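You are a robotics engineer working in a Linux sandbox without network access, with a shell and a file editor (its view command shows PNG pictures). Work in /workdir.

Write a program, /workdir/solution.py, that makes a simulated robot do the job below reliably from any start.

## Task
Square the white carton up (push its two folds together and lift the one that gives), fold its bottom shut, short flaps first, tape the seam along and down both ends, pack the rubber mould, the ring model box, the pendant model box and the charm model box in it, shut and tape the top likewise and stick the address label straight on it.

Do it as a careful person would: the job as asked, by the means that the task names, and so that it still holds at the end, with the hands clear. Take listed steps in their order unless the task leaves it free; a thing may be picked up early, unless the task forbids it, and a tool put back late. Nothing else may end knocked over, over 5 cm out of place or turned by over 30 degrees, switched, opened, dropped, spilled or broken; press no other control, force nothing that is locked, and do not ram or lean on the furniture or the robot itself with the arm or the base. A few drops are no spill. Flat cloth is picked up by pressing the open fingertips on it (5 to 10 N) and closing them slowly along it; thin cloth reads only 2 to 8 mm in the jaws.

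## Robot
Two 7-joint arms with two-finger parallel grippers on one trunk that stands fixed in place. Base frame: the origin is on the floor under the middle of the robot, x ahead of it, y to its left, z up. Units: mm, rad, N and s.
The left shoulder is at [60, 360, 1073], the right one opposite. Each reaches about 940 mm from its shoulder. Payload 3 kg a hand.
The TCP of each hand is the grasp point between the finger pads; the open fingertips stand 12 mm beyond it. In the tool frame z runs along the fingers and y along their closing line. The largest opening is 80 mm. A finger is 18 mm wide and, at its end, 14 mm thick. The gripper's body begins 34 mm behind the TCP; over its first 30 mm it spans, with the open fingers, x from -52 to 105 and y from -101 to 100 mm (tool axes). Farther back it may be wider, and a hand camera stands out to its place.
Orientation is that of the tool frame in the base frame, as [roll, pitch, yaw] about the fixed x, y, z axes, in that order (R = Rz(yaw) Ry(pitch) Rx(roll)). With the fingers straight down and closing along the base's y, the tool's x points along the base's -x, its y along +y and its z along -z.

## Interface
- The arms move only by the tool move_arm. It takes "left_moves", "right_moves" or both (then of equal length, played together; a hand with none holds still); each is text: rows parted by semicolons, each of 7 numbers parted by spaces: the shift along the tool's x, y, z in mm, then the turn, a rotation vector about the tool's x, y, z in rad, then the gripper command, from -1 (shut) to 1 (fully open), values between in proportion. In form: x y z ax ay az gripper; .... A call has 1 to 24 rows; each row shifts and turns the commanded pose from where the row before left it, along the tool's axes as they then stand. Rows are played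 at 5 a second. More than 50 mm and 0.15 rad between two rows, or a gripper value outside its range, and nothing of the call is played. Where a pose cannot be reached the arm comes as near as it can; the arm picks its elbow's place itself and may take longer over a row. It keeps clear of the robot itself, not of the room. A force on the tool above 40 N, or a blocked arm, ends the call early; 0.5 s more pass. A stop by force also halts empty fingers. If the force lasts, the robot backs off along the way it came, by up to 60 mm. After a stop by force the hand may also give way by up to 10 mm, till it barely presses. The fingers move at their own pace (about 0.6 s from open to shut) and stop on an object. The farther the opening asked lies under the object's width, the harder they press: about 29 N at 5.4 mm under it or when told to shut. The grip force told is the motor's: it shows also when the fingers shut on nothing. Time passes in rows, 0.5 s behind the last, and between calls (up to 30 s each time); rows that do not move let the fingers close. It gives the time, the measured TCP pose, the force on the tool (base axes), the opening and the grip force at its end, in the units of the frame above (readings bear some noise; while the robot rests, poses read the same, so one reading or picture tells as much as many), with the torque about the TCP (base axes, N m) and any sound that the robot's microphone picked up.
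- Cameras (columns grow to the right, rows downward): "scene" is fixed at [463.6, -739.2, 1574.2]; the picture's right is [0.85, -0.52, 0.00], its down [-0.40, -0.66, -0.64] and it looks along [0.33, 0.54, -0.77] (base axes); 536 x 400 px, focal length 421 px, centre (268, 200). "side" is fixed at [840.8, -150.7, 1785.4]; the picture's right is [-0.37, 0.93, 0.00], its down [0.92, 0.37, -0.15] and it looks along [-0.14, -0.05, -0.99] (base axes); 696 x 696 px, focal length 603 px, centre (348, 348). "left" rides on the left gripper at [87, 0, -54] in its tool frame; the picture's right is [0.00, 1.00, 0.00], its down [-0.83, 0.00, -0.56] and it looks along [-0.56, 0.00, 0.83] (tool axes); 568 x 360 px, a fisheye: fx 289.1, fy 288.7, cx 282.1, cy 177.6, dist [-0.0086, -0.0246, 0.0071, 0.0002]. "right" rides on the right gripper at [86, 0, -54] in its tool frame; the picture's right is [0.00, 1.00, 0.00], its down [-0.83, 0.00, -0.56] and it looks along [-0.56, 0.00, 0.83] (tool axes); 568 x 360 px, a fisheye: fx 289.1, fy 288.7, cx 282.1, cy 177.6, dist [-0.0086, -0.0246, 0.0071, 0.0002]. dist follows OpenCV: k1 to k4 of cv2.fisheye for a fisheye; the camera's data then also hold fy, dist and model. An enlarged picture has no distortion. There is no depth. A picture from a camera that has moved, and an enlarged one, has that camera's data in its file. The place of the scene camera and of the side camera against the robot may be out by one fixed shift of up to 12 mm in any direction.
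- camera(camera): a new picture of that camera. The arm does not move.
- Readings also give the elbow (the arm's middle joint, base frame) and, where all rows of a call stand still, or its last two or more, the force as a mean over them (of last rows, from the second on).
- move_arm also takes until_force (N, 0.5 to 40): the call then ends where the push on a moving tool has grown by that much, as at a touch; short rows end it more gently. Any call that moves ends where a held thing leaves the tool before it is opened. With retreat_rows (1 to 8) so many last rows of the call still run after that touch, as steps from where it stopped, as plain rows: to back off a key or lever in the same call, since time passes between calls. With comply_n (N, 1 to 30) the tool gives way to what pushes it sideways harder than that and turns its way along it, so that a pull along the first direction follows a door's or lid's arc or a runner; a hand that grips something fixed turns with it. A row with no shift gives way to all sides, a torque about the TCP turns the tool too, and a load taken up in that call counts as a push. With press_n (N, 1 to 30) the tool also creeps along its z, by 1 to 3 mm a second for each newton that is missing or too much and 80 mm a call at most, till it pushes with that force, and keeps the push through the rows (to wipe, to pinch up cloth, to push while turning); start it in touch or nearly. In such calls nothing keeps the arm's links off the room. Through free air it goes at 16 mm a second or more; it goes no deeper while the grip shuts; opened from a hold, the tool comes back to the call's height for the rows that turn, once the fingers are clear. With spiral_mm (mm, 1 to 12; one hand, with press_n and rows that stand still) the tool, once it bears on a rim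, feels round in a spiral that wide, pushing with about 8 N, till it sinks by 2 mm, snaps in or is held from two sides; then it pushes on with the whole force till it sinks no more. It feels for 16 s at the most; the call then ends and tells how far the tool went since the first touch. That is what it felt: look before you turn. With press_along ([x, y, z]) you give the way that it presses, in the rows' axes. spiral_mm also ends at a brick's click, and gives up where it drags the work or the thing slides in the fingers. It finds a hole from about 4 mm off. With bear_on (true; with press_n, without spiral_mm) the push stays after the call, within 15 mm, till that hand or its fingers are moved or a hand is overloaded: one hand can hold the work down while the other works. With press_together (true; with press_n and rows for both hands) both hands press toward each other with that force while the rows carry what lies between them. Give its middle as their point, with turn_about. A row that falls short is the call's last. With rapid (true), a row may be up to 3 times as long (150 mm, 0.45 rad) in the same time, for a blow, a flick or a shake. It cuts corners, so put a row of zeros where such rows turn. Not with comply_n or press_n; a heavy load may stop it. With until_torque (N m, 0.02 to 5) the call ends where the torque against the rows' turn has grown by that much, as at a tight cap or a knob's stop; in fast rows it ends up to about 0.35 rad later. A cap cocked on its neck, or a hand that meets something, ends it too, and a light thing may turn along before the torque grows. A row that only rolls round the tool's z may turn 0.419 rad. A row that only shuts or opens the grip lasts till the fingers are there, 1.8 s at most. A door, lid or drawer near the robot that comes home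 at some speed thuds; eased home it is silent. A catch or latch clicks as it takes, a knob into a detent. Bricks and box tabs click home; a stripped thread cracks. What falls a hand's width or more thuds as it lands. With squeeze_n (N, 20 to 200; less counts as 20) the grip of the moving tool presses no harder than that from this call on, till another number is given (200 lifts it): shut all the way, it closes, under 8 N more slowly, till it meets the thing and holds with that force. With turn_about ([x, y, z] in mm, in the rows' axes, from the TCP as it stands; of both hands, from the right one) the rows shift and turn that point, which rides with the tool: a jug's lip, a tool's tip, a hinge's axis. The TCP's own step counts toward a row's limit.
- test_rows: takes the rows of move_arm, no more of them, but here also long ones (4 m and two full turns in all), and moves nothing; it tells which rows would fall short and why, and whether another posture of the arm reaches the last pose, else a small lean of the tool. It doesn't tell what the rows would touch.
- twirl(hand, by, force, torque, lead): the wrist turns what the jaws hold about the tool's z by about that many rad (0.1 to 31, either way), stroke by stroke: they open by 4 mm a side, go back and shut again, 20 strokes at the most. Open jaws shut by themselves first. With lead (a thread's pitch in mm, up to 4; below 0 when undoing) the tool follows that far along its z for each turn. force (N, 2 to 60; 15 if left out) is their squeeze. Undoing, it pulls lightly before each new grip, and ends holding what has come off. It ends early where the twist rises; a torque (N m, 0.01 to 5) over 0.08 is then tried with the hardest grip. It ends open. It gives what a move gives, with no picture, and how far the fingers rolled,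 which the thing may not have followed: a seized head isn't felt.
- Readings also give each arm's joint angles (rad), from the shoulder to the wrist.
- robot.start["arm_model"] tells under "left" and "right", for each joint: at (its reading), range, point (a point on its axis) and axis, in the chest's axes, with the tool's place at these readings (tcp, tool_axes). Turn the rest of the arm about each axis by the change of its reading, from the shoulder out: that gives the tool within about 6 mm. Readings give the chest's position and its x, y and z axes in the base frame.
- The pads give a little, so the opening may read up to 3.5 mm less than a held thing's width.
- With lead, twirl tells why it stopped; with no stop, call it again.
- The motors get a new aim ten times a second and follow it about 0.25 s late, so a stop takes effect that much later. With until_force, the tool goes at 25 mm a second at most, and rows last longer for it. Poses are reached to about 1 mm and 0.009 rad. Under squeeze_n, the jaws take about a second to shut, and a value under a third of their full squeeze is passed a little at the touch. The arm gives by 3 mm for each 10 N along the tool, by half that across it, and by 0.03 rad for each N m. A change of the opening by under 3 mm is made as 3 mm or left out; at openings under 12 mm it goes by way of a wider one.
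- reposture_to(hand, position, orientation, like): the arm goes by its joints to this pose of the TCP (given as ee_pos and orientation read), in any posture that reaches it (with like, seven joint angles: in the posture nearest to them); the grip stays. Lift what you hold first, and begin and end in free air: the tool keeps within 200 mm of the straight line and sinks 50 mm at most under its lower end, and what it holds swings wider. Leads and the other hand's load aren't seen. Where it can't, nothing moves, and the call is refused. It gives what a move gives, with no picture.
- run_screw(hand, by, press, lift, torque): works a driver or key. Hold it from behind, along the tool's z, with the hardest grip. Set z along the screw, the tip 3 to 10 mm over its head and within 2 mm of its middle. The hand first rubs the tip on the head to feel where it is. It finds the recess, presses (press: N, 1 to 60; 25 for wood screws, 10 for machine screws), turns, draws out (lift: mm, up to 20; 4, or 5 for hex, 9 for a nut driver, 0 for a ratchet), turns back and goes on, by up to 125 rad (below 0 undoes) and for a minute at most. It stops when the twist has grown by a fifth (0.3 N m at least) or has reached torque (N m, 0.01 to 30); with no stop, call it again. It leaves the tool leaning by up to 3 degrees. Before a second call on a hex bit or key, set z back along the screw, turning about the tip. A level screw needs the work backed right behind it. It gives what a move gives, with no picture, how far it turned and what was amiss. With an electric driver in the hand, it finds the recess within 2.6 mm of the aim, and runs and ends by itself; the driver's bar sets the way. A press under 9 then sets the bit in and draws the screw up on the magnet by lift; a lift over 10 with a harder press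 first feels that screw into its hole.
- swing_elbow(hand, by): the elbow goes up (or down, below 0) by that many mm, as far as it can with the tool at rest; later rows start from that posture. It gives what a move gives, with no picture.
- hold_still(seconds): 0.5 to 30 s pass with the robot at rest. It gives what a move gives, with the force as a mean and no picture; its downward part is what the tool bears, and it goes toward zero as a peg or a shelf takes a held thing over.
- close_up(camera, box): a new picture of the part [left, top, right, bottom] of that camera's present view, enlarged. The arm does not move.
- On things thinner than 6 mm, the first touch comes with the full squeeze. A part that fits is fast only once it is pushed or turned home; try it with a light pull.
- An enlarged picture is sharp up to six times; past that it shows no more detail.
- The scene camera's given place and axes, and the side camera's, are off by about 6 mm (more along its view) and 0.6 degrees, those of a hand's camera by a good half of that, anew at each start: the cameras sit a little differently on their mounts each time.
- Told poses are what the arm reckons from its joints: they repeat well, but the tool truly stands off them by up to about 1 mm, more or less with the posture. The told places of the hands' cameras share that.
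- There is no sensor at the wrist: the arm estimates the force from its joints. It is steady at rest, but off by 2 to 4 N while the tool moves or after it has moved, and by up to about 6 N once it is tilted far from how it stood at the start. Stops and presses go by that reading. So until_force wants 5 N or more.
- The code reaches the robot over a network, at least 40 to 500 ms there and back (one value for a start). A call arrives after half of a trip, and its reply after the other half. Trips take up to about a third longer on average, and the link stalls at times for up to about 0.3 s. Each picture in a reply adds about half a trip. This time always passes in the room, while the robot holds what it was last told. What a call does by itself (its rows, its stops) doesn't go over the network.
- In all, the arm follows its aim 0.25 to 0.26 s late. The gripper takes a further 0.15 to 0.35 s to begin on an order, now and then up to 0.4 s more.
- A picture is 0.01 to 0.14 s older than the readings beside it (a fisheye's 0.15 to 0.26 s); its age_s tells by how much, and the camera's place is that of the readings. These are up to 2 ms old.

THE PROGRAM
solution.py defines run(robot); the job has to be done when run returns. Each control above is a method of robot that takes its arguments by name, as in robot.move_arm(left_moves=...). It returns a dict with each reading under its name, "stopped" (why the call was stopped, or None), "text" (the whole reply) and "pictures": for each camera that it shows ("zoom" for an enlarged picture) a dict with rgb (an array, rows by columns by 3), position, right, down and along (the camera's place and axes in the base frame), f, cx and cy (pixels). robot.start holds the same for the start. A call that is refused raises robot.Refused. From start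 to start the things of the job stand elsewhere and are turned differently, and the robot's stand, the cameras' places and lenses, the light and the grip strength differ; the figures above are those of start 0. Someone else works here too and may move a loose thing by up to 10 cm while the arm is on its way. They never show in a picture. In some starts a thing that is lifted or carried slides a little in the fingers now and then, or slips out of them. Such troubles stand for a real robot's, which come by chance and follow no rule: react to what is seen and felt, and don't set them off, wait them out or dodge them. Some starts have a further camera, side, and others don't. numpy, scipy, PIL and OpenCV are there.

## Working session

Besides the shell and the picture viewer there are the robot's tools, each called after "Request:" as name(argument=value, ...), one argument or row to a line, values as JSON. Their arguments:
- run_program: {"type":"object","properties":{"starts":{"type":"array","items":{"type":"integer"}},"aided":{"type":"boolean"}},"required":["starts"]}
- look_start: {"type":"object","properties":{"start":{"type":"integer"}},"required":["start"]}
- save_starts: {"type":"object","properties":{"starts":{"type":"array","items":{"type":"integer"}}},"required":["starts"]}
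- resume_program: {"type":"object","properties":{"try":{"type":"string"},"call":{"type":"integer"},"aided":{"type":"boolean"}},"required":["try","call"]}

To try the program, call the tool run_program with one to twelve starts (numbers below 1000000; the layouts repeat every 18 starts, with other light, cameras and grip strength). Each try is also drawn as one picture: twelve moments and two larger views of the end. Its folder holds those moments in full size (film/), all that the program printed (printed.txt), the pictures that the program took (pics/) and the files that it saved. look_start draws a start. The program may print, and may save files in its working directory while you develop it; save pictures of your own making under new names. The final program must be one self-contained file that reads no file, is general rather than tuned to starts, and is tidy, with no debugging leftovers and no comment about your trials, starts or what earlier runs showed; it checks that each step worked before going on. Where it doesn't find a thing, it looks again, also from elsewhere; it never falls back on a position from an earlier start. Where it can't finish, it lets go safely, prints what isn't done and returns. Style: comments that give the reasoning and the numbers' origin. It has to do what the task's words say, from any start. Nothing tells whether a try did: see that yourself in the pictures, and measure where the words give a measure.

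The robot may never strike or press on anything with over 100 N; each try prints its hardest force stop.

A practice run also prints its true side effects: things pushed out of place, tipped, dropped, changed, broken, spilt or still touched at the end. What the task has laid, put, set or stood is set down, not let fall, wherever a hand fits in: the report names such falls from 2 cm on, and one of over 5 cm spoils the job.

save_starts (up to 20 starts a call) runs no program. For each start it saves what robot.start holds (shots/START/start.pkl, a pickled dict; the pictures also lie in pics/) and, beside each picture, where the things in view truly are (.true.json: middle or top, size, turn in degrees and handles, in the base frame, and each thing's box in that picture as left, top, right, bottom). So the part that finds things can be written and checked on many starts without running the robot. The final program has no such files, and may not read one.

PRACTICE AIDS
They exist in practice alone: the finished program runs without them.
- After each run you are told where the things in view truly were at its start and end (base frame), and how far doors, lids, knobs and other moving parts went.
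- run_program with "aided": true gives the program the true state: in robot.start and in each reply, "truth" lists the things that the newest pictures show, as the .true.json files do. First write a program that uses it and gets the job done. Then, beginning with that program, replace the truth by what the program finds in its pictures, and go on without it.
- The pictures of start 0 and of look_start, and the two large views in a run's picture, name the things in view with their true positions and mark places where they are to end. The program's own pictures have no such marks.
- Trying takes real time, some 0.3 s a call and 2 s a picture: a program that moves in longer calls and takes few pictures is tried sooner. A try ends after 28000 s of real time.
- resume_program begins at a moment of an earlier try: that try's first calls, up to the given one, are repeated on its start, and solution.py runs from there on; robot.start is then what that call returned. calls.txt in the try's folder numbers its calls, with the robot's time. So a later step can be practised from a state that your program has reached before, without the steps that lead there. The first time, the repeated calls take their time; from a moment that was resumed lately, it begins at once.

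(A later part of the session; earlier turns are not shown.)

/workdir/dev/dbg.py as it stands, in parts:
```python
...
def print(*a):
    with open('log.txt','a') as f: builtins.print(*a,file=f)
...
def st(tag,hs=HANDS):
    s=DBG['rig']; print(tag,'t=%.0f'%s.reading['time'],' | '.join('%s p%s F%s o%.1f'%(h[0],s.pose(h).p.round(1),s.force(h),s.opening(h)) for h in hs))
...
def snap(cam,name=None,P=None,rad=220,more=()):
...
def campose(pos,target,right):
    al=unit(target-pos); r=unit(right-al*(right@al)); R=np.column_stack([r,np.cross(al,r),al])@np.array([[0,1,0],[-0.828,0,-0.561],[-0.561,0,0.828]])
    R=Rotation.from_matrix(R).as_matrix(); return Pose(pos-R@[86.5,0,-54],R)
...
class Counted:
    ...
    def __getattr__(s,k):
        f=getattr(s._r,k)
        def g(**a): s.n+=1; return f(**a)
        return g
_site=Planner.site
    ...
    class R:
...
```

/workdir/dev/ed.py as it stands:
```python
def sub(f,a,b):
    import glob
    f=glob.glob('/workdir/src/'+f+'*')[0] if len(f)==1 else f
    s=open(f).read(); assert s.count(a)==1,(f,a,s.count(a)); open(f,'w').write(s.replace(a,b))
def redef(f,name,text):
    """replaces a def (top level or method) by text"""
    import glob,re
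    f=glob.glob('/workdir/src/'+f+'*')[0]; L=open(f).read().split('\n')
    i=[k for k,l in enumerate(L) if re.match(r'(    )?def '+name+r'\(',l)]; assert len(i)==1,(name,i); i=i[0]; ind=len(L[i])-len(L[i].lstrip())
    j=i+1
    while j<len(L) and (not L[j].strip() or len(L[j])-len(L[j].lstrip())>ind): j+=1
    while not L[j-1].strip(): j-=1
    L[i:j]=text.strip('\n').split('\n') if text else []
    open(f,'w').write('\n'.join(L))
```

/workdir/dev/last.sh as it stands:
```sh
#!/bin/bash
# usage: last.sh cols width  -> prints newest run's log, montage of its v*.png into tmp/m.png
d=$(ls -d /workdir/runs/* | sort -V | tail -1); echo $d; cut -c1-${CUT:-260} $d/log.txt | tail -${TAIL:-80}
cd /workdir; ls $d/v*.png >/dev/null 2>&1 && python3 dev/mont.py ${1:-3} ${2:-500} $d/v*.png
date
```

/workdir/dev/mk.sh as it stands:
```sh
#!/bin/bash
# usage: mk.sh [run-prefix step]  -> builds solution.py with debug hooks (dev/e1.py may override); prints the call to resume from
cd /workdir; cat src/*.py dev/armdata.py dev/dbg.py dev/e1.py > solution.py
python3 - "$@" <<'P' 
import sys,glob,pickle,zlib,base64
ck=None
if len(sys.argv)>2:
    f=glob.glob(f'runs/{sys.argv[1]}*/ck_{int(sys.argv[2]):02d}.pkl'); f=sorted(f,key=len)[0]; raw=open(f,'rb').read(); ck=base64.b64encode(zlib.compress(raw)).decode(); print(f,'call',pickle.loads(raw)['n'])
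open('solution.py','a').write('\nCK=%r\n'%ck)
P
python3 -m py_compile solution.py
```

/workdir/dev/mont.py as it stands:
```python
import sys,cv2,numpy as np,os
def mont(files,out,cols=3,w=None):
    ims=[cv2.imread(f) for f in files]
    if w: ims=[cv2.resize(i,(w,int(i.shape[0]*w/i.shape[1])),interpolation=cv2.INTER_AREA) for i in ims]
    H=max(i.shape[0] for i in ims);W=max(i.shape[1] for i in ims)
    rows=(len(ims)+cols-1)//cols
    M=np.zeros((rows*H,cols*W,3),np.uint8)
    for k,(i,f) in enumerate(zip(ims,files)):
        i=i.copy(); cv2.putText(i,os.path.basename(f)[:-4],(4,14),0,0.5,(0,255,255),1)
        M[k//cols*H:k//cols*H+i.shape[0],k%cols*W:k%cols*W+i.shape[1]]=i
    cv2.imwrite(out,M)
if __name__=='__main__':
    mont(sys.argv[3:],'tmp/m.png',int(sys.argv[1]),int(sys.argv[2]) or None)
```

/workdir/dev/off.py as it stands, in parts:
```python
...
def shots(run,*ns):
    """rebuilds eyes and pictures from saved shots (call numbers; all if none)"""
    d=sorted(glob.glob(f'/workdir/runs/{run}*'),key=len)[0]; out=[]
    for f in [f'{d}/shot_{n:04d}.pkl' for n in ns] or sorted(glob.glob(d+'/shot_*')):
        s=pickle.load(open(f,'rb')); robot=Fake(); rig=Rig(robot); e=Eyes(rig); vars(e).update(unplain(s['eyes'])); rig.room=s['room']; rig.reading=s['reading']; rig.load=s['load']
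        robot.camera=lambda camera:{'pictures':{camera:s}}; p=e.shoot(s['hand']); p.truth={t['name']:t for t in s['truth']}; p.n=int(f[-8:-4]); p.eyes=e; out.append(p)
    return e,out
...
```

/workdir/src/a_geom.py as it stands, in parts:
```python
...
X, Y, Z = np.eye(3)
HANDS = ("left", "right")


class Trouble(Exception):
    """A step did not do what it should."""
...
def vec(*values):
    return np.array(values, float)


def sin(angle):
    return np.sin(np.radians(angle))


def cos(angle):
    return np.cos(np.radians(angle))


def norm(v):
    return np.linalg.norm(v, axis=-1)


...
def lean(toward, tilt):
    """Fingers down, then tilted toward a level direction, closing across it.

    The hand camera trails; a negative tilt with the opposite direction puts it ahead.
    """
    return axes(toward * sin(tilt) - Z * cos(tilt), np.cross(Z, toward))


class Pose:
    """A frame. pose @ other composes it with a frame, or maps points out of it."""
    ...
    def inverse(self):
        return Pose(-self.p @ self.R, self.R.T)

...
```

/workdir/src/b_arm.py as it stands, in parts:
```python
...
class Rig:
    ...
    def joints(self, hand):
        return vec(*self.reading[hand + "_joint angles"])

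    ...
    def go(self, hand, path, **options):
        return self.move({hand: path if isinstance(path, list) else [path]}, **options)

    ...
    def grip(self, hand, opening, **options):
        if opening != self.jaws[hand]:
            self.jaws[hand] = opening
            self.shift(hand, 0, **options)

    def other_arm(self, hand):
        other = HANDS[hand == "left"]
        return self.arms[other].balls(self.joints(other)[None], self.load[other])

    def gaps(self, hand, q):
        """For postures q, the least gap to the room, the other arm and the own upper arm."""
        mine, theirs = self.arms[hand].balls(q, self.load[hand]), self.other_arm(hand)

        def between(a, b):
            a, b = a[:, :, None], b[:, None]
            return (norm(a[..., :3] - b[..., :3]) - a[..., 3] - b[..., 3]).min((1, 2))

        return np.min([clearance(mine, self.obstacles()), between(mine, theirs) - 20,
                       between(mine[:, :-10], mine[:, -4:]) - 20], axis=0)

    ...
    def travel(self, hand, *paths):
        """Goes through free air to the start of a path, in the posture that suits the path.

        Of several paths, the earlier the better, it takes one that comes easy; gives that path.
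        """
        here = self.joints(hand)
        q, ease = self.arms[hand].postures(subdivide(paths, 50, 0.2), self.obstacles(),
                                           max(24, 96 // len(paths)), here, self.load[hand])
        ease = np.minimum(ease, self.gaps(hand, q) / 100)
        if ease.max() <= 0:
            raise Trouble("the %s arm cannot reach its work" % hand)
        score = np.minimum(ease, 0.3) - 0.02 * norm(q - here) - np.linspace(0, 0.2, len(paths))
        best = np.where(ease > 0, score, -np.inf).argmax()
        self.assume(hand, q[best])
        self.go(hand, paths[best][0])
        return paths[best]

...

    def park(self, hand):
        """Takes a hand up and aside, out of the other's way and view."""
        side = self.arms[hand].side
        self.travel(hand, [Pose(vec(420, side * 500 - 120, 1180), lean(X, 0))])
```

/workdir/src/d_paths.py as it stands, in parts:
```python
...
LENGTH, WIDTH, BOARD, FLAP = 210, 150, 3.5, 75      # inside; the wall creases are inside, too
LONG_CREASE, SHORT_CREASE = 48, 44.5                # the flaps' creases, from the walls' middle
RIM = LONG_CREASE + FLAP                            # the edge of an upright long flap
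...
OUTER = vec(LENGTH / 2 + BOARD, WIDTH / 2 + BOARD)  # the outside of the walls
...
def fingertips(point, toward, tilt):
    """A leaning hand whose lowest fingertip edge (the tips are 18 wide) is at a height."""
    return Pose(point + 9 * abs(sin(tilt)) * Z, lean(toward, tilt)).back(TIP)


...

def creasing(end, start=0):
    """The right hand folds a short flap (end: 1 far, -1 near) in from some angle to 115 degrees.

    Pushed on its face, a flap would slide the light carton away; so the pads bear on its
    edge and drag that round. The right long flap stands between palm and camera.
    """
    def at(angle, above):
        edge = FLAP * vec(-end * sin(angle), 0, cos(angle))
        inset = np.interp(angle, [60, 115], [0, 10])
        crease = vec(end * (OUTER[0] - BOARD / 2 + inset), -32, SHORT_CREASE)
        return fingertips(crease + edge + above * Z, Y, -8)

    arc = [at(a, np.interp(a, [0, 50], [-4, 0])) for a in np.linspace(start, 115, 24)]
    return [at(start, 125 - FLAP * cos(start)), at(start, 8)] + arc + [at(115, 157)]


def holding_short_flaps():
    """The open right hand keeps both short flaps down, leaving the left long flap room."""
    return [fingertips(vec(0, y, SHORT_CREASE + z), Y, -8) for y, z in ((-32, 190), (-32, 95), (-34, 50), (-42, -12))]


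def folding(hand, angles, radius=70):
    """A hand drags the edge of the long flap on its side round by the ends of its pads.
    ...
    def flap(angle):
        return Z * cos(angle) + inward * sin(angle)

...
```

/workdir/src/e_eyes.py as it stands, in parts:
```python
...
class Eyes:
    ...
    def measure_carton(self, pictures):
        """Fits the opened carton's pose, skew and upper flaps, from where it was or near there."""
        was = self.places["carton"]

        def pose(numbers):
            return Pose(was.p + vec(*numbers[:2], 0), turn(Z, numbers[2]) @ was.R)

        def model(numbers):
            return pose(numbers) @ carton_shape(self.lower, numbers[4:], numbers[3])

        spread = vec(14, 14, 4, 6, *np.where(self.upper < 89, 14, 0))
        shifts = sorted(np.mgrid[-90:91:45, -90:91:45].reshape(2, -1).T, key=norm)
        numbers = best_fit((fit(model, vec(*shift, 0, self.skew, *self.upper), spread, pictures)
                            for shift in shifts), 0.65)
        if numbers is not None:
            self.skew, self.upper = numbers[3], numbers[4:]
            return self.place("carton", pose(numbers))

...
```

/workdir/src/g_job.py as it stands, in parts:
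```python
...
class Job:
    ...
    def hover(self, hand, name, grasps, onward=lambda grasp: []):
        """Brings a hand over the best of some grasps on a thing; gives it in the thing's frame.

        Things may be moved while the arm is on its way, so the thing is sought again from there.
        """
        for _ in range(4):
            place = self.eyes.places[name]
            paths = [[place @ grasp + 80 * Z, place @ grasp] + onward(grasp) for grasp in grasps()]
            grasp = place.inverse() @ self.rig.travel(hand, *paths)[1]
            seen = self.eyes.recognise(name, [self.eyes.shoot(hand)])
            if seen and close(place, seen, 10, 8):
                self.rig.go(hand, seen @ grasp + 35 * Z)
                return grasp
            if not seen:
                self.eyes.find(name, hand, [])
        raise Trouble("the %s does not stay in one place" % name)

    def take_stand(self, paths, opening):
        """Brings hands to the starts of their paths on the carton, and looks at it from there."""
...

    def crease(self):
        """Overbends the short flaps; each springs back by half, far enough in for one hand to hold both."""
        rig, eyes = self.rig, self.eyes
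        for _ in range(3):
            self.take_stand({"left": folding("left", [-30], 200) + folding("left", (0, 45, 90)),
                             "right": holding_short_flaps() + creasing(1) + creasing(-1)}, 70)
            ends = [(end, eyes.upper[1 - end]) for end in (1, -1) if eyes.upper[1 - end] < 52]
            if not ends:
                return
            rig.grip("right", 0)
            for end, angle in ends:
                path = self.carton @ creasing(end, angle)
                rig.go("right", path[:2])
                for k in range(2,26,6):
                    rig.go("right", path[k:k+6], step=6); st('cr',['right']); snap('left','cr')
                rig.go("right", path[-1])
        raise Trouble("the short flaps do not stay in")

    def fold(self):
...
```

Request:
resume_program(
  try="061_start0",
  call=158,
  aided=true,
)

```text
start 0: the program ran to its end; ended at 248 s after 17 calls; force stops 0; side effects: none; picture: runs/062_start0/film.png
truly, at the start (base frame, mm): white carton middle [691.0, -287.0, 742.0], turned -70.0 degrees; rubber mould middle [670.0, 6.0, 750.0], turned 47.0 degrees; white carton inside top [652.0, -302.0, 818.0], turned -70.0 degrees; ring model box middle [591.0, -114.0, 758.0], turned 56.0 degrees; pendant model box middle [572.0, 30.0, 755.0], turned -119.0 degrees; charm model box middle [727.0, 161.0, 755.0], turned -25.0 degrees; address label middle [805.0, -32.0, 815.0], turned -98.0 degrees; white carton left bottom flap middle [604.0, -287.0, 748.0], turned to 0.0 degrees (shut 90.0, open 0.0); white carton front bottom flap middle [610.0, -317.0, 742.0], turned to 0.0 degrees (shut 90.0, open 0.0); white carton left wall middle [681.0, -259.0, 748.0], turned to 2.0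 degrees (shut 90.0, open 0.0); white carton back bottom flap middle [662.0, -458.0, 751.0], turned to 0.0 degrees (shut 90.0, open 0.0); label feeder middle [831.0, -36.0, 777.0], turned -98.0 degrees; white carton left top flap middle [758.0, -230.0, 748.0], turned to 0.0 degrees (shut 90.0, open 0.0); white carton back wall middle [743.0, -428.0, 751.0], turned to 178.0 degrees (shut 90.0, open 0.0); white carton front top flap middle [772.0, -257.0, 742.0], turned to 0.0 degrees (shut 90.0, open 0.0); covering rubber slab middle [725.0, 500.0, 745.0], turned -90.0 degrees
truly, at the end (base frame, mm): white carton middle [521.0, -243.0, 864.0], turned -98.0 degrees; rubber mould middle [670.0, 6.0, 750.0], turned 47.0 degrees; white carton inside top [597.0, -253.0, 906.0], turned -98.0 degrees; ring model box middle [582.0, 171.0, 758.0], turned 57.0 degrees; pendant model box middle [572.0, 30.0, 755.0], turned -119.0 degrees; charm model box middle [727.0, 161.0, 755.0], turned -25.0 degrees; address label middle [805.0, -32.0, 815.0], turned -98.0 degrees; white carton back bottom flap middle [670.0, -277.0, 950.0], turned to 0.0 degrees (shut 90.0, open 0.0); white carton right bottom flap middle [581.0, -366.0, 946.0], turned to -0.0 degrees (shut 90.0, open 0.0); white carton front bottom flap middle [519.0, -243.0, 950.0], turned to -2.2 degrees (shut 90.0, open 0.0); white carton left bottom flap middle [604.0, -181.0, 935.0], turned to 45.4 degrees (shut 90.0, open 0.0); white carton back wall middle [670.0, -277.0, 864.0], turned to 95.6 degrees (shut 90.0, open 0.0); white carton right wall middle [582.0, -366.0, 864.0], turned to 84.4 degrees (shut 90.0, open 0.0); white carton left wall middle [610.0, -154.0, 864.0], turned to 84.4 degrees (shut 90.0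, open 0.0); white carton back top flap middle [670.0, -277.0, 778.0], turned to 0.1 degrees (shut 90.0, open 0.0); white carton right top flap middle [581.0, -366.0, 782.0], turned to -0.0 degrees (shut 90.0, open 0.0)
truly, parts that move: white carton left bottom flap turns from 90 (shut) to 0 (open) degrees: 0 at the start, 0 to 91 on the way, 45.4 at the end; white carton front bottom flap turns from 90 (shut) to 0 (open) degrees: 0 at the start, -2.2 to 0.1 on the way, -2.2 at the end; white carton left wall turns from 90 (shut) to 0 (open) degrees: 2 at the start, 2 to 97.9 on the way, 84.4 at the end; white carton back bottom flap turns from 90 (shut) to 0 (open) degrees: 0 at the start, 0 to 0 on the way, 0 at the end; white carton left top flap turns from 90 (shut) to 0 (open) degrees: 0 at the start, 0 to 0 on the way, 0 at the end; white carton back wall turns from 90 (shut) to 0 (open) degrees: 178 at the start, 82.1 to 178 on the way, 95.6 at the end; white carton front top flap turns from 90 (shut) to 0 (open) degrees: 0 at the start, 0 to 0.4 on the way, 0.4 at the end; white carton right wall turns from 90 (shut) to 0 (open) degrees: 97.6 at the start, 84.4 to 97.9 on the way, 84.4 at the end
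```

```bash
cd /workdir && CUT=200 dev/last.sh 5 300
```

```text
/workdir/runs/062_start0
== 5 move #158 t=228
  site [ 625. -140.  862.] -24  [0.23 0.25 0.07] 13s
   hop right False d0.69 err 0.69 0.0s [-0.11  0.23  0.28  1.83 -0.07  1.09 -1.24]
   hop right True d0.35 err 0.07 15.1s [-0.21 -0.12  0.22  2.17  0.19  1.   -1.27]
   hop right False d0.35 err 0.35 0.0s [-0.11  0.23  0.28  1.83 -0.07  1.09 -1.24]
   hop right False d0.35 err 0.35 0.0s [-0.11  0.23  0.28  1.83 -0.07  1.09 -1.24]
   hop right False d0.18 err 0.18 0.0s [-0.19  0.05  0.27  1.99  0.07  1.03 -1.26]
   hop right False d0.19 err 0.19 0.0s [-0.11  0.23  0.28  1.83 -0.07  1.09 -1.24]
   hop right False d0.19 err 0.19 0.0s [-0.11  0.23  0.28  1.83 -0.07  1.09 -1.24]
   hop right False d0.09 err 0.09 0.0s [-0.18  0.13  0.29  1.91 -0.    1.06 -1.25]
   hop right False d0.12 err 0.12 0.0s [-0.11  0.23  0.28  1.83 -0.07  1.09 -1.24]
   hop right False d0.12 err 0.12 0.0s [-0.11  0.23  0.28  1.83 -0.07  1.09 -1.24]
   hop right False d0.07 err 0.07 0.0s [-0.17  0.18  0.29  1.86 -0.03  1.07 -1.25]
   hop right False d0.11 err 0.11 0.0s [-0.11  0.23  0.28  1.83 -0.07  1.09 -1.24]
#173 Traceback (most recent call last):
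    t=time.time(); print('==',i,name,'#%d'%robot.n,'t=%.0f'%job.rig.reading['time']); step()
    ("move", lambda: self.bring(sealing())),
    self.drag(way)
    grasp = self.hover("right", "carton", lambda: grasps, lambda grasp: [pose @ grasp for pose in way])
    grasp = place.inverse() @ self.rig.travel(hand, *paths)[1]
    self.assume(hand, q[best])
    raise Trouble("the %s arm found no free way" % hand)
<run_path>.Trouble: the right arm found no free way

fail t=248 l p[ 521.8 -179.  1117.5] F[ 1.   0.1 -0.2] o40.0 | r p[ 660.6 -306.8 1071.1] F[-1.   1.  -0.4] o40.0
  T v01_fail carton [521, -243, 864] y-98.0 t90 fbf=-2 lbf=45 lw=84.4
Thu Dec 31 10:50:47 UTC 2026
```

```bash
cd /workdir; tail -18 runs/062_start0/calls.txt | cut -c1-330; cat > tmp/g.py <<'P'
exec(open('/workdir/dev/off.py').read())
e,(p,)=shots('061',158); rig=e.rig; rig.room={}
for q in ([-0.11,0.23,0.28,1.83,-0.07,1.09,-1.24],[-0.21,-0.12,0.22,2.17,0.19,1.,-1.27],[-0.19,0.05,0.27,1.99,0.07,1.03,-1.26],[-0.18,0.13,0.29,1.91,0,1.06,-1.25]):
    print(rig.gaps('right',np.array([q]))+20)
print(rig.gaps('right',rig.joints('right')[None])+20)
P
python3 tmp/g.py
```

```text
147 218.4 s move_arm
148 218.4 s camera
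149 218.6 s close_up
150 220.4 s reposture_to
151 221.9 s reposture_to
152 223.3 s reposture_to
153 224.0 s move_arm
154 224.1 s camera
155 226.0 s reposture_to
156 227.6 s reposture_to
157 228.4 s move_arm
158 228.4 s camera
159 243.5 s reposture_to
160 245.5 s reposture_to
161 246.6 s reposture_to
162 247.7 s reposture_to
163 247.8 s camera
164 247.9 s close_up
[32.58]
[52.49]
[44.92]
[46.03]
[80.02]
```

```bash
cd /workdir && python3 - <<'P'
exec(open('dev/ed.py').read())
sub('/workdir/dev/dbg.py','def g(**a): s.n+=1; return f(**a)','def g(**a):\n            r=f(**a); s.n+=1; return r')
sub('b','''        """For postures q, the least gap to the room, the other arm and the own upper arm."""''','''        """For postures q, the least room to spare; the robot wants 50 mm between its arms."""''')
sub('b','between(mine, theirs) - 20','between(mine, theirs) - 50')
redef('b','park','''
    def park(self, hand):
        """Takes a hand up and aside, out of the other's way and view."""
        aside = Pose(vec(420, self.arms[hand].side * 500 - 120, 1180), lean(X, 0))
        if norm(self.aim[hand].p - aside.p) > 10:
            self.travel(hand, [aside])
''')
sub('a','HANDS = ("left", "right")','HANDS = ("left", "right")\nOTHER = {"left": "right", "right": "left"}')
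sub('b','other = HANDS[hand == "left"]','other = OTHER[hand]')
sub('g','''        for _ in range(4):
            place = self.eyes.places[name]
            paths =''','''        self.rig.park(OTHER[hand])
        for _ in range(4):
            place = self.eyes.places[name]
            paths =''')
P
dev/mk.sh 061 5
```

```text
runs/061_start0/ck_05.pkl call 158
```

Request:
resume_program(
  try="061_start0",
  call=158,
  aided=true,
)

```text
start 0: the program ran to its end; ended at 366 s after 94 calls; force stops 0; side effects: none; picture: runs/063_start0/film.png
truly, at the start (base frame, mm): white carton middle [691.0, -287.0, 742.0], turned -70.0 degrees; rubber mould middle [670.0, 6.0, 750.0], turned 47.0 degrees; white carton inside top [652.0, -302.0, 818.0], turned -70.0 degrees; ring model box middle [591.0, -114.0, 758.0], turned 56.0 degrees; pendant model box middle [572.0, 30.0, 755.0], turned -119.0 degrees; charm model box middle [727.0, 161.0, 755.0], turned -25.0 degrees; address label middle [805.0, -32.0, 815.0], turned -98.0 degrees; white carton left bottom flap middle [604.0, -287.0, 748.0], turned to 0.0 degrees (shut 90.0, open 0.0); white carton front bottom flap middle [610.0, -317.0, 742.0], turned to 0.0 degrees (shut 90.0, open 0.0); white carton left wall middle [681.0, -259.0, 748.0], turned to 2.0 degrees (shut 90.0, open 0.0); white carton back bottom flap middle [662.0, -458.0, 751.0], turned to 0.0 degrees (shut 90.0, open 0.0); label feeder middle [831.0, -36.0, 777.0], turned -98.0 degrees; white carton left top flap middle [758.0, -230.0, 748.0], turned to 0.0 degrees (shut 90.0, open 0.0); white carton back wall middle [743.0, -428.0, 751.0], turned to 178.0 degrees (shut 90.0, open 0.0); white carton front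 top flap middle [772.0, -257.0, 742.0], turned to 0.0 degrees (shut 90.0, open 0.0); covering rubber slab middle [725.0, 500.0, 745.0], turned -90.0 degrees
truly, at the end (base frame, mm): white carton middle [612.0, -224.0, 864.0], turned -29.0 degrees; rubber mould middle [670.0, 6.0, 750.0], turned 47.0 degrees; white carton inside top [650.0, -157.0, 906.0], turned -29.0 degrees; ring model box middle [582.0, 171.0, 758.0], turned 57.0 degrees; pendant model box middle [572.0, 30.0, 755.0], turned -119.0 degrees; charm model box middle [727.0, 161.0, 755.0], turned -25.0 degrees; address label middle [805.0, -32.0, 815.0], turned -98.0 degrees; white carton front bottom flap middle [612.0, -223.0, 950.0], turned to 0.5 degrees (shut 90.0, open 0.0); white carton right bottom flap middle [717.0, -193.0, 925.0], turned to 63.7 degrees (shut 90.0, open 0.0); white carton back bottom flap middle [694.0, -92.0, 950.0], turned to -1.4 degrees (shut 90.0, open 0.0); white carton left bottom flap middle [591.0, -125.0, 918.0], turned to 74.6 degrees (shut 90.0, open 0.0); white carton right wall middle [746.0, -211.0, 864.0], turned to 87.4 degrees (shut 90.0, open 0.0); white carton back wall middle [693.0, -93.0, 864.0], turned to 92.6 degrees (shut 90.0, open 0.0); white carton left wall middle [560.0, -106.0, 864.0], turned to 87.4 degrees (shut 90.0, open 0.0); white carton front top flap middle [612.0, -224.0, 778.0], turned to -0.3 degrees (shut 90.0, open 0.0); white carton right top flap middle [746.0, -211.0, 782.0], turned to -0.0 degrees (shut 90.0, open 0.0)
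truly, parts that move: white carton left bottom flap turns from 90 (shut) to 0 (open) degrees: 0 at the start, 0 to 120.2 on the way, 74.6 at the end; white carton front bottom flap turns from 90 (shut) to 0 (open) degrees: 0 at the start, -2.2 to 0.6 on the way, 0.5 at the end; white carton left wall turns from 90 (shut) to 0 (open) degrees: 2 at the start, 2 to 87.5 on the way, 87.4 at the end; white carton back bottom flap turns from 90 (shut) to 0 (open) degrees: 0 at the start, -3.1 to 0 on the way, -1.4 at the end; white carton left top flap turns from 90 (shut) to 0 (open) degrees: 0 at the start, 0 to 0 on the way, 0 at the end; white carton back wall turns from 90 (shut) to 0 (open) degrees: 178 at the start, 92.5 to 178 on the way, 92.6 at the end; white carton front top flap turns from 90 (shut) to 0 (open) degrees: 0 at the start, -0.9 to 2.9 on the way, -0.3 at the end; white carton right bottom flap turns from 90 (shut) to 0 (open) degrees: -0 at the start, -0 to 114.4 on the way, 63.7 at the end
```

```bash
cd /workdir && CUT=200 dev/last.sh 5 300
```

```text
/workdir/runs/063_start0
== 5 move #158 t=228
  site [ 625. -140.  862.] -24  [0.23 0.25 0.07] 13s
   hop left True d0.60 err 0.04 15.7s [ 0.03 -0.03  0.48  1.91 -0.23  1.3   0.08]
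  see carton #167 [ 594.2 -260.5  862.5] -97.4 moved 0.9 0.4 q98/1 sk83.8 [-2. -3. 47. -1.] TRUE [ 595.8 -260.   864. ] y-98.0 sk[84.4] fb-2 lb45 
  see carton #176 [ 618.2 -141.7  862.5] -23.9 moved 7.0 0.1 q98/1 sk84.0 [-1. -2. 48. -1.] TRUE [ 621.8 -141.   864. ] y-24.0 sk[84.9] fb-2 lb45 
== 6 fold the bottom shut #176 t=270
  see carton #187 [ 621.4 -141.   862.5] -24.0 moved 3.2 0.1 q96/1 sk84.6 [-0.  1. 45. -1.] TRUE [ 621.8 -141.   864. ] y-24.0 sk[84.9] fb-2 lb45 
cr t=290 r p[ 678.4 -198.3  990.4] F[ 0.9 -1.5  8.5] o0.0
  T v01_cr carton [584, -210, 864] y-24.0 t90 fbf=-2 ftf=1 lbf=45 lw=84.8 rbf=24
cr t=293 r p[ 650.4 -185.2  965.9] F[-2.5  0.8  5.6] o0.0
  T v02_cr carton [583, -211, 864] y-24.0 t90 Kbf=-3 fbf=-2 ftf=3 lbf=45 lw=84.9 rbf=55
cr t=296 r p[ 642.  -183.2  928.3] F[0.4 0.6 3.1] o0.0
  T v03_cr carton [590, -212, 864] y-27.0 t90 Kbf=-2 fbf=-1 ftf=2 lbf=47 lw=87.4 rbf=86
cr t=299 r p[ 652.6 -184.9  899.3] F[-8.   5.1 21. ] o0.0
  T v04_cr carton [596, -211, 864] y-27.0 t90 Kbf=-2 fbf=-1 lbf=74 lw=87.3 rbf=112
cr t=304 r p[ 570.3 -151.3  958.1] F[-1.7 -0.1  3.3] o0.0
  T v05_cr carton [599, -216, 864] y-27.0 t90 Kbf=-2 fbf=-2 lbf=60 lw=86.2 rbf=57
cr t=306 r p[ 574.9 -152.6  936.1] F[-0.2 -1.5  4.8] o0.0
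  T v06_cr carton [597, -214, 864] y-27.0 t90 Kbf=-1 fbf=-2 lbf=79 lw=87.1 rbf=57
cr t=308 r p[ 573.5 -151.8  914.1] F[ 2.9 -0.9  7.4] o0.0
  T v07_cr carton [595, -213, 864] y-27.0 t90 Kbf=-1 fbf=-2 lbf=100 lw=87.4 rbf=60
cr t=310 r p[ 567.2 -148.5  899.5] F[ 7.3 -3.7 26.2] o0.0
  T v08_cr carton [593, -212, 865] y-27.0 t90 Kbf=-1 fbf=-1 ftf=1 lbf=120 lw=87 rbf=74
  see carton #215 [ 625.2 -142.3  862.5] -26.9 moved 4.0 3.0 q87/1 sk87.1 [ 4.  1. 90. -0.] TRUE [ 626.  -142.8  864. ] y-27.0 sk[87.4] Kb-1 ft1 lb89 rb58 
cr t=324 r p[ 675.4 -201.8  984.4] F[-1.2  1.3 -1.6] o0.0
  T v09_cr carton [588, -210, 864] y-27.0 t90 Kbf=-1 fbf=-1 ftf=1 lbf=89 lw=87.4 rbf=58
cr t=327 r p[ 651.3 -188.8  961.4] F[-1.8 -1.4  0. ] o0.0
  T v10_cr carton [588, -210, 864] y-27.0 t90 Kbf=-1 fbf=-1 ftf=1 lbf=89 lw=87.4 rbf=59
cr t=330 r p[ 644.2 -185.9  925.6] F[ 0.7 -1.   1.5] o0.0
  T v11_cr carton [592, -212, 864] y-27.0 t90 Kbf=-1 fbf=-1 ftf=1 lbf=62 lw=87.4 rbf=88
cr t=334 r p[ 654.5 -188.6  898.8] F[-7.7  4.1 21.6] o0.0
  T v12_cr carton [599, -212, 864] y-28.0 t90 Kbf=-1 lbf=75 lw=87.3 rbf=112
  see carton #233 [ 640.4 -150.1  862.5] -28.2 moved 17.1 1.3 q80/25 sk87.3 [ 2. -0. 90.  1.] TRUE [ 641.  -150.2  864. ] y-28.0 sk[87.4] Kb-1 lb62 rb84 
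  see carton #239 [ 640.3 -150.1  862.5] -28.1 moved 0.1 0.1 q80/25 sk86.8 [20. -0. 90.  1.] TRUE [ 641.  -150.2  864. ] y-28.0 sk[87.4] Kb-1 lb62 rb84 
cr t=358 r p[ 677.2 -204.9  976.8] F[ 0.9 -0.8  0.2] o0.0
  T v13_cr carton [602, -216, 864] y-28.0 t90 Kbf=-1 lbf=62 lw=87.4 rbf=84
cr t=360 r p[ 661.1 -196.4  951.8] F[-0.3  1.4  1. ] o0.0
  T v14_cr carton [602, -216, 864] y-28.0 t90 Kbf=-1 lbf=62 lw=87.4 rbf=84
cr t=362 r p[ 659.  -194.9  920.9] F[-0.7  0.3  2.3] o0.0
  T v15_cr carton [603, -216, 864] y-29.0 t90 Kbf=-1 lbf=62 lw=87.4 rbf=92
cr t=364 r p[ 668.4 -198.2  898.8] F[-7.8  4.5 19.1] o0.0
  T v16_cr carton [608, -217, 864] y-29.0 t90 Kbf=-1 fbf=1 ftf=-1 lbf=74 lw=87.5 rbf=114
#250 Traceback (most recent call last):
    t=time.time(); print('==',i,name,'#%d'%robot.n,'t=%.0f'%job.rig.reading['time']); step()
    self.crease()
    raise Trouble("the short flaps do not stay in")
<run_path>.Trouble: the short flaps do not stay in

fail t=365 l p[ 728.1   13.6 1092.9] F[-0.2 -0.6 -1.2] o70.0 | r p[ 669.  -201.1 1045.5] F[ 0.1 -0.6 -0.8] o0.0
  T v17_fail carton [612, -224, 864] y-29.0 t90 Kbf=-1 lbf=75 lw=87.4 rbf=64
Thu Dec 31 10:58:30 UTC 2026
```

View /workdir/tmp/m.png

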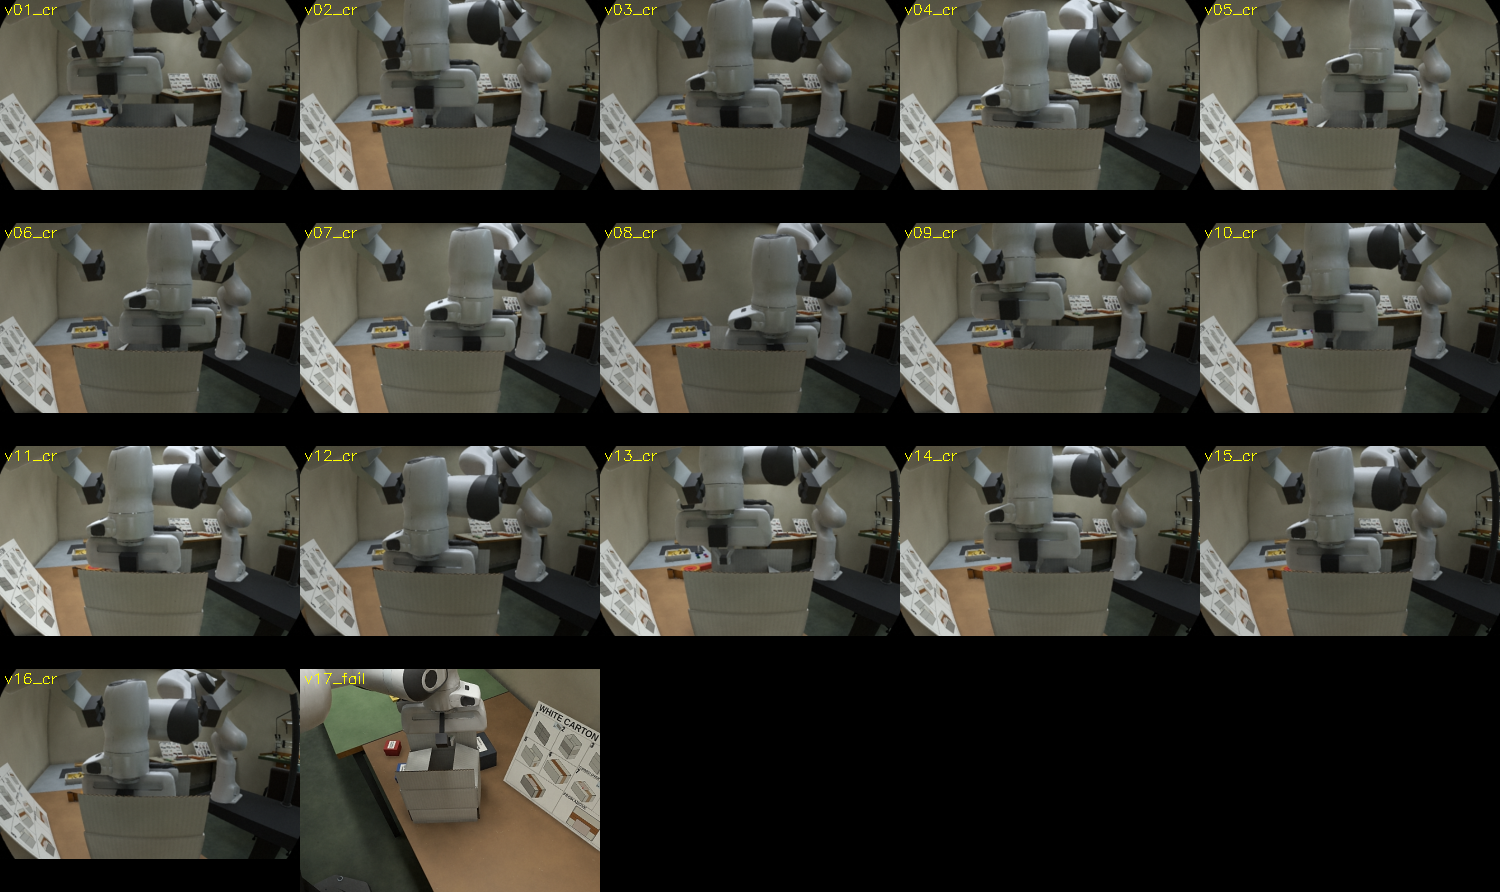

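```bash
cd /workdir && cat > dev/e1.py <<'P'
UNTIL=6
def after(job):
    rig=job.rig; c=job.carton
    rig.grip('right',0)
    for off,tilt in ((51,0),(42,0),(60,0)):
        P=lambda z: c@Pose(vec(0,-76.75-off,RIM+z),lean(-Y,0))
        rig.travel('right',[P(70),P(-200)]); rig.go('right',P(-20)); st('pre',['right'])
        rig.go('right',P(-200),step=4,until_force=6); st(off,['right']); print('depth',(c.inverse()@rig.pose('right').p)[2]-RIM)
        if off==51:
            rig.travel('left',[campose(c@vec(-330,-60,200),c@vec(0,-100,110),c.R@Y)]); snap('left','side',c@vec(0,-100,110),150); snap('scene','s',c@vec(0,-100,110),180)
        rig.go('right',P(70))
P
dev/mk.sh 063 6
```

```text
runs/063_start0/ck_06.pkl call 176
```

Request:
resume_program(
  try="063_start0",
  call=176,
  aided=true,
)

```text
start 0: the program ran to its end; ended at 310 s after 28 calls; force stops 0; side effects: none; picture: runs/064_start0/film.png
truly, at the start (base frame, mm): white carton middle [691.0, -287.0, 742.0], turned -70.0 degrees; rubber mould middle [670.0, 6.0, 750.0], turned 47.0 degrees; white carton inside top [652.0, -302.0, 818.0], turned -70.0 degrees; ring model box middle [591.0, -114.0, 758.0], turned 56.0 degrees; pendant model box middle [572.0, 30.0, 755.0], turned -119.0 degrees; charm model box middle [727.0, 161.0, 755.0], turned -25.0 degrees; address label middle [805.0, -32.0, 815.0], turned -98.0 degrees; white carton left bottom flap middle [604.0, -287.0, 748.0], turned to 0.0 degrees (shut 90.0, open 0.0); white carton front bottom flap middle [610.0, -317.0, 742.0], turned to 0.0 degrees (shut 90.0, open 0.0); white carton left wall middle [681.0, -259.0, 748.0], turned to 2.0 degrees (shut 90.0, open 0.0); white carton back bottom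 flap middle [662.0, -458.0, 751.0], turned to 0.0 degrees (shut 90.0, open 0.0); label feeder middle [831.0, -36.0, 777.0], turned -98.0 degrees; white carton left top flap middle [758.0, -230.0, 748.0], turned to 0.0 degrees (shut 90.0, open 0.0); white carton back wall middle [743.0, -428.0, 751.0], turned to 178.0 degrees (shut 90.0, open 0.0); white carton front top flap middle [772.0, -257.0, 742.0], turned to 0.0 degrees (shut 90.0, open 0.0); covering rubber slab middle [725.0, 500.0, 745.0], turned -90.0 degrees
truly, at the end (base frame, mm): white carton middle [584.0, -209.0, 864.0], turned -24.0 degrees; rubber mould middle [670.0, 6.0, 750.0], turned 47.0 degrees; white carton inside top [616.0, -138.0, 906.0], turned -24.0 degrees; ring model box middle [582.0, 171.0, 758.0], turned 57.0 degrees; pendant model box middle [572.0, 30.0, 755.0], turned -119.0 degrees; charm model box middle [727.0, 161.0, 755.0], turned -25.0 degrees; address label middle [805.0, -32.0, 815.0], turned -98.0 degrees; white carton front bottom flap middle [583.0, -211.0, 950.0], turned to -3.3 degrees (shut 90.0, open 0.0); white carton left bottom flap middle [549.0, -112.0, 935.0], turned to 45.2 degrees (shut 90.0, open 0.0); white carton right bottom flap middle [721.0, -186.0, 946.0], turned to -0.0 degrees (shut 90.0, open 0.0); white carton back bottom flap middle [662.0, -76.0, 950.0], turned to 0.0 degrees (shut 90.0, open 0.0); white carton left wall middle [526.0, -98.0, 864.0], turned to 83.4 degrees (shut 90.0, open 0.0); white carton right wall middle [721.0, -186.0, 864.0], turned to 83.4 degrees (shut 90.0, open 0.0); white carton front top flap middle [584.0, -209.0, 778.0], turned to -0.0 degrees (shut 90.0, open 0.0); white carton back wall middle [662.0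, -76.0, 864.0], turned to 96.6 degrees (shut 90.0, open 0.0); white carton left top flap middle [526.0, -98.0, 782.0], turned to 0.0 degrees (shut 90.0, open 0.0)
truly, parts that move: white carton left bottom flap turns from 90 (shut) to 0 (open) degrees: 0 at the start, 0 to 45.4 on the way, 45.2 at the end; white carton front bottom flap turns from 90 (shut) to 0 (open) degrees: 0 at the start, -3.3 to 0 on the way, -3.3 at the end; white carton left wall turns from 90 (shut) to 0 (open) degrees: 2 at the start, 2 to 85.3 on the way, 83.4 at the end; white carton back bottom flap turns from 90 (shut) to 0 (open) degrees: 0 at the start, 0 to 0 on the way, 0 at the end; white carton left top flap turns from 90 (shut) to 0 (open) degrees: 0 at the start, 0 to 0 on the way, 0 at the end; white carton back wall turns from 90 (shut) to 0 (open) degrees: 178 at the start, 94.7 to 178 on the way, 96.6 at the end; white carton front top flap turns from 90 (shut) to 0 (open) degrees: 0 at the start, 0 to 0.4 on the way, -0 at the end; white carton right bottom flap turns from 90 (shut) to 0 (open) degrees: -0 at the start, -0 to -0 on the way, -0 at the end
```

```bash
cd /workdir && CUT=200 dev/last.sh 2 500
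```

```text
/workdir/runs/064_start0
pre t=283 r p[ 566.7 -258.4  965.1] F[ 1.8  1.8 -0.3] o0.0
51 t=288 r p[ 566.9 -258.8  906.9] F[ 0.1 -1.   0.2] o0.0
depth -78.59999999932131
  T v01_side carton [584, -209, 864] y-24.0 t90 fbf=-3 lbf=45 lw=83.8
  T v02_s carton [584, -209, 864] y-24.0 t90 fbf=-3 lbf=45 lw=83.8
pre t=296 r p[ 569.2 -249.1  965.7] F[-0.1 -1.1 -0.5] o0.0
42 t=301 r p[ 569.9 -249.1  903.6] F[1.1 0.2 0.2] o0.0
depth -81.89999999932127
pre t=305 r p[ 562.4 -265.4  966. ] F[0.7 1.  0.4] o0.0
60 t=309 r p[ 562.8 -266.4  910.1] F[2.9 0.1 2.2] o0.0
depth -75.39999999932127
DONE #204 t=310
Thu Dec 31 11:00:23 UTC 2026
```

View /workdir/tmp/m.png

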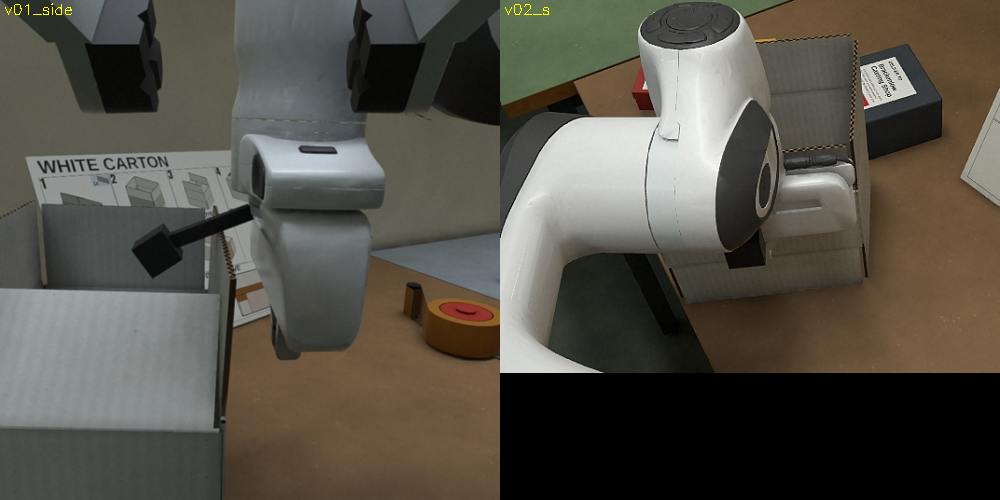

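```bash
cd /workdir
python3 - <<'P'
exec(open('dev/ed.py').read())
redef('d','creasing','''
def creasing(end, start=0):
    """The right hand folds a short flap (end: 1 far, -1 near) in from some angle to 115 degrees.

    Pushed on its face, a flap would slide the light carton away; so the pads bear on its
    edge and drag that round. The right long flap stands between palm and camera; as the
    camera's stalk nears it, the fingers finish the fold by moving toward the crease.
    """
    def at(angle, above, radius=FLAP):
        crease = vec(end * (OUTER[0] - BOARD / 2), -32, SHORT_CREASE)
        return fingertips(crease + radius * vec(-end * sin(angle), 0, cos(angle)) + above * Z, Y, -8)

    arc = [at(a, np.interp(a, [0, 50], [-4, 0]), np.interp(a, [65, 90, 108], [FLAP, 62, 50]))
           for a in np.linspace(start, 108, 24)]
    return [at(start, 125 - FLAP * cos(start)), at(start, 8)] + arc + [at(90, 125)]
''')
redef('g','crease','''
    def crease(self):
        """Overbends the short flaps; each springs back by half, far enough in for one hand to hold both."""
        rig, eyes = self.rig, self.eyes
        for _ in range(5):
            self.take_stand({"left": folding("left", [-30], 200) + folding("left", (0, 45, 90)),
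                             "right": holding_short_flaps() + creasing(1) + creasing(-1)}, 70)
            k = 0 if eyes.upper[0] < eyes.upper[2] else 2
            if eyes.upper[k] > 52:
                return
            path = self.carton @ creasing(1 - k, eyes.upper[k])
            rig.grip("right", 0)
            rig.go("right", path[:2])
            rig.go("right", path[2:-1], step=6); st('cr',['right']); snap('left')
            rig.go("right", [path[-1], self.carton @ holding_short_flaps()[0]])
            eyes.upper = np.where(np.arange(4) == k, 70, eyes.upper)
        raise Trouble("the short flaps do not stay in")
''')
sub('e','np.where(self.upper < 89, 14, 0)','np.where(self.upper == 90, 0, 14)')
sub('b','''        here = self.joints(hand)
        q, ease''','''        here = self.joints(hand)
        q, ease''')
P
echo "" > dev/e1.py; dev/mk.sh 063 6
```

```text
runs/063_start0/ck_06.pkl call 176
```

Request:
resume_program(
  try="063_start0",
  call=176,
  aided=true,
)

```text
start 0: the program ran to its end; ended at 372 s after 76 calls; force stops 0; side effects: none; picture: runs/065_start0/film.png
truly, at the start (base frame, mm): white carton middle [691.0, -287.0, 742.0], turned -70.0 degrees; rubber mould middle [670.0, 6.0, 750.0], turned 47.0 degrees; white carton inside top [652.0, -302.0, 818.0], turned -70.0 degrees; ring model box middle [591.0, -114.0, 758.0], turned 56.0 degrees; pendant model box middle [572.0, 30.0, 755.0], turned -119.0 degrees; charm model box middle [727.0, 161.0, 755.0], turned -25.0 degrees; address label middle [805.0, -32.0, 815.0], turned -98.0 degrees; white carton left bottom flap middle [604.0, -287.0, 748.0], turned to 0.0 degrees (shut 90.0, open 0.0); white carton front bottom flap middle [610.0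, -317.0, 742.0], turned to 0.0 degrees (shut 90.0, open 0.0); white carton left wall middle [681.0, -259.0, 748.0], turned to 2.0 degrees (shut 90.0, open 0.0); white carton back bottom flap middle [662.0, -458.0, 751.0], turned to 0.0 degrees (shut 90.0, open 0.0); label feeder middle [831.0, -36.0, 777.0], turned -98.0 degrees; white carton left top flap middle [758.0, -230.0, 748.0], turned to 0.0 degrees (shut 90.0, open 0.0); white carton back wall middle [743.0, -428.0, 751.0], turned to 178.0 degrees (shut 90.0, open 0.0); white carton front top flap middle [772.0, -257.0, 742.0], turned to 0.0 degrees (shut 90.0, open 0.0); covering rubber slab middle [725.0, 500.0, 745.0], turned -90.0 degrees
truly, at the end (base frame, mm): white carton middle [577.0, -243.0, 864.0], turned -29.0 degrees; rubber mould middle [670.0, 6.0, 750.0], turned 47.0 degrees; white carton inside top [614.0, -176.0, 906.0], turned -29.0 degrees; ring model box middle [582.0, 171.0, 758.0], turned 57.0 degrees; pendant model box middle [572.0, 30.0, 755.0], turned -119.0 degrees; charm model box middle [727.0, 161.0, 755.0], turned -25.0 degrees; address label middle [805.0, -32.0, 815.0], turned -98.0 degrees; white carton front bottom flap middle [586.0, -226.0, 945.0], turned to 31.4 degrees (shut 90.0, open 0.0); white carton back bottom flap middle [642.0, -131.0, 942.0], turned to 38.1 degrees (shut 90.0, open 0.0); white carton left bottom flap middle [555.0, -144.0, 911.0], turned to 86.3 degrees (shut 90.0, open 0.0); white carton right bottom flap middle [676.0, -210.0, 910.0], turned to 86.9 degrees (shut 90.0, open 0.0); white carton back wall middle [654.0, -110.0, 864.0], turned to 91.1 degrees (shut 90.0, open 0.0); white carton right wall middle [709.0, -229.0, 864.0],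 turned to 88.9 degrees (shut 90.0, open 0.0); white carton left wall middle [522.0, -125.0, 864.0], turned to 88.9 degrees (shut 90.0, open 0.0); white carton front top flap middle [577.0, -243.0, 778.0], turned to 0.7 degrees (shut 90.0, open 0.0); label feeder middle [831.0, -36.0, 777.0], turned -98.0 degrees
truly, parts that move: white carton left bottom flap turns from 90 (shut) to 0 (open) degrees: 0 at the start, 0 to 107.1 on the way, 86.3 at the end; white carton front bottom flap turns from 90 (shut) to 0 (open) degrees: 0 at the start, -1.7 to 66.3 on the way, 31.4 at the end; white carton left wall turns from 90 (shut) to 0 (open) degrees: 2 at the start, 2 to 89.4 on the way, 88.9 at the end; white carton back bottom flap turns from 90 (shut) to 0 (open) degrees: 0 at the start, -3.4 to 90.3 on the way, 38.1 at the end; white carton left top flap turns from 90 (shut) to 0 (open) degrees: 0 at the start, 0 to 0 on the way, 0 at the end; white carton back wall turns from 90 (shut) to 0 (open) degrees: 178 at the start, 90.6 to 178 on the way, 91.1 at the end; white carton front top flap turns from 90 (shut) to 0 (open) degrees: 0 at the start, 0 to 12.4 on the way, 0.7 at the end; white carton right bottom flap turns from 90 (shut) to 0 (open) degrees: -0 at the start, -0 to 104.2 on the way, 86.9 at the end
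```

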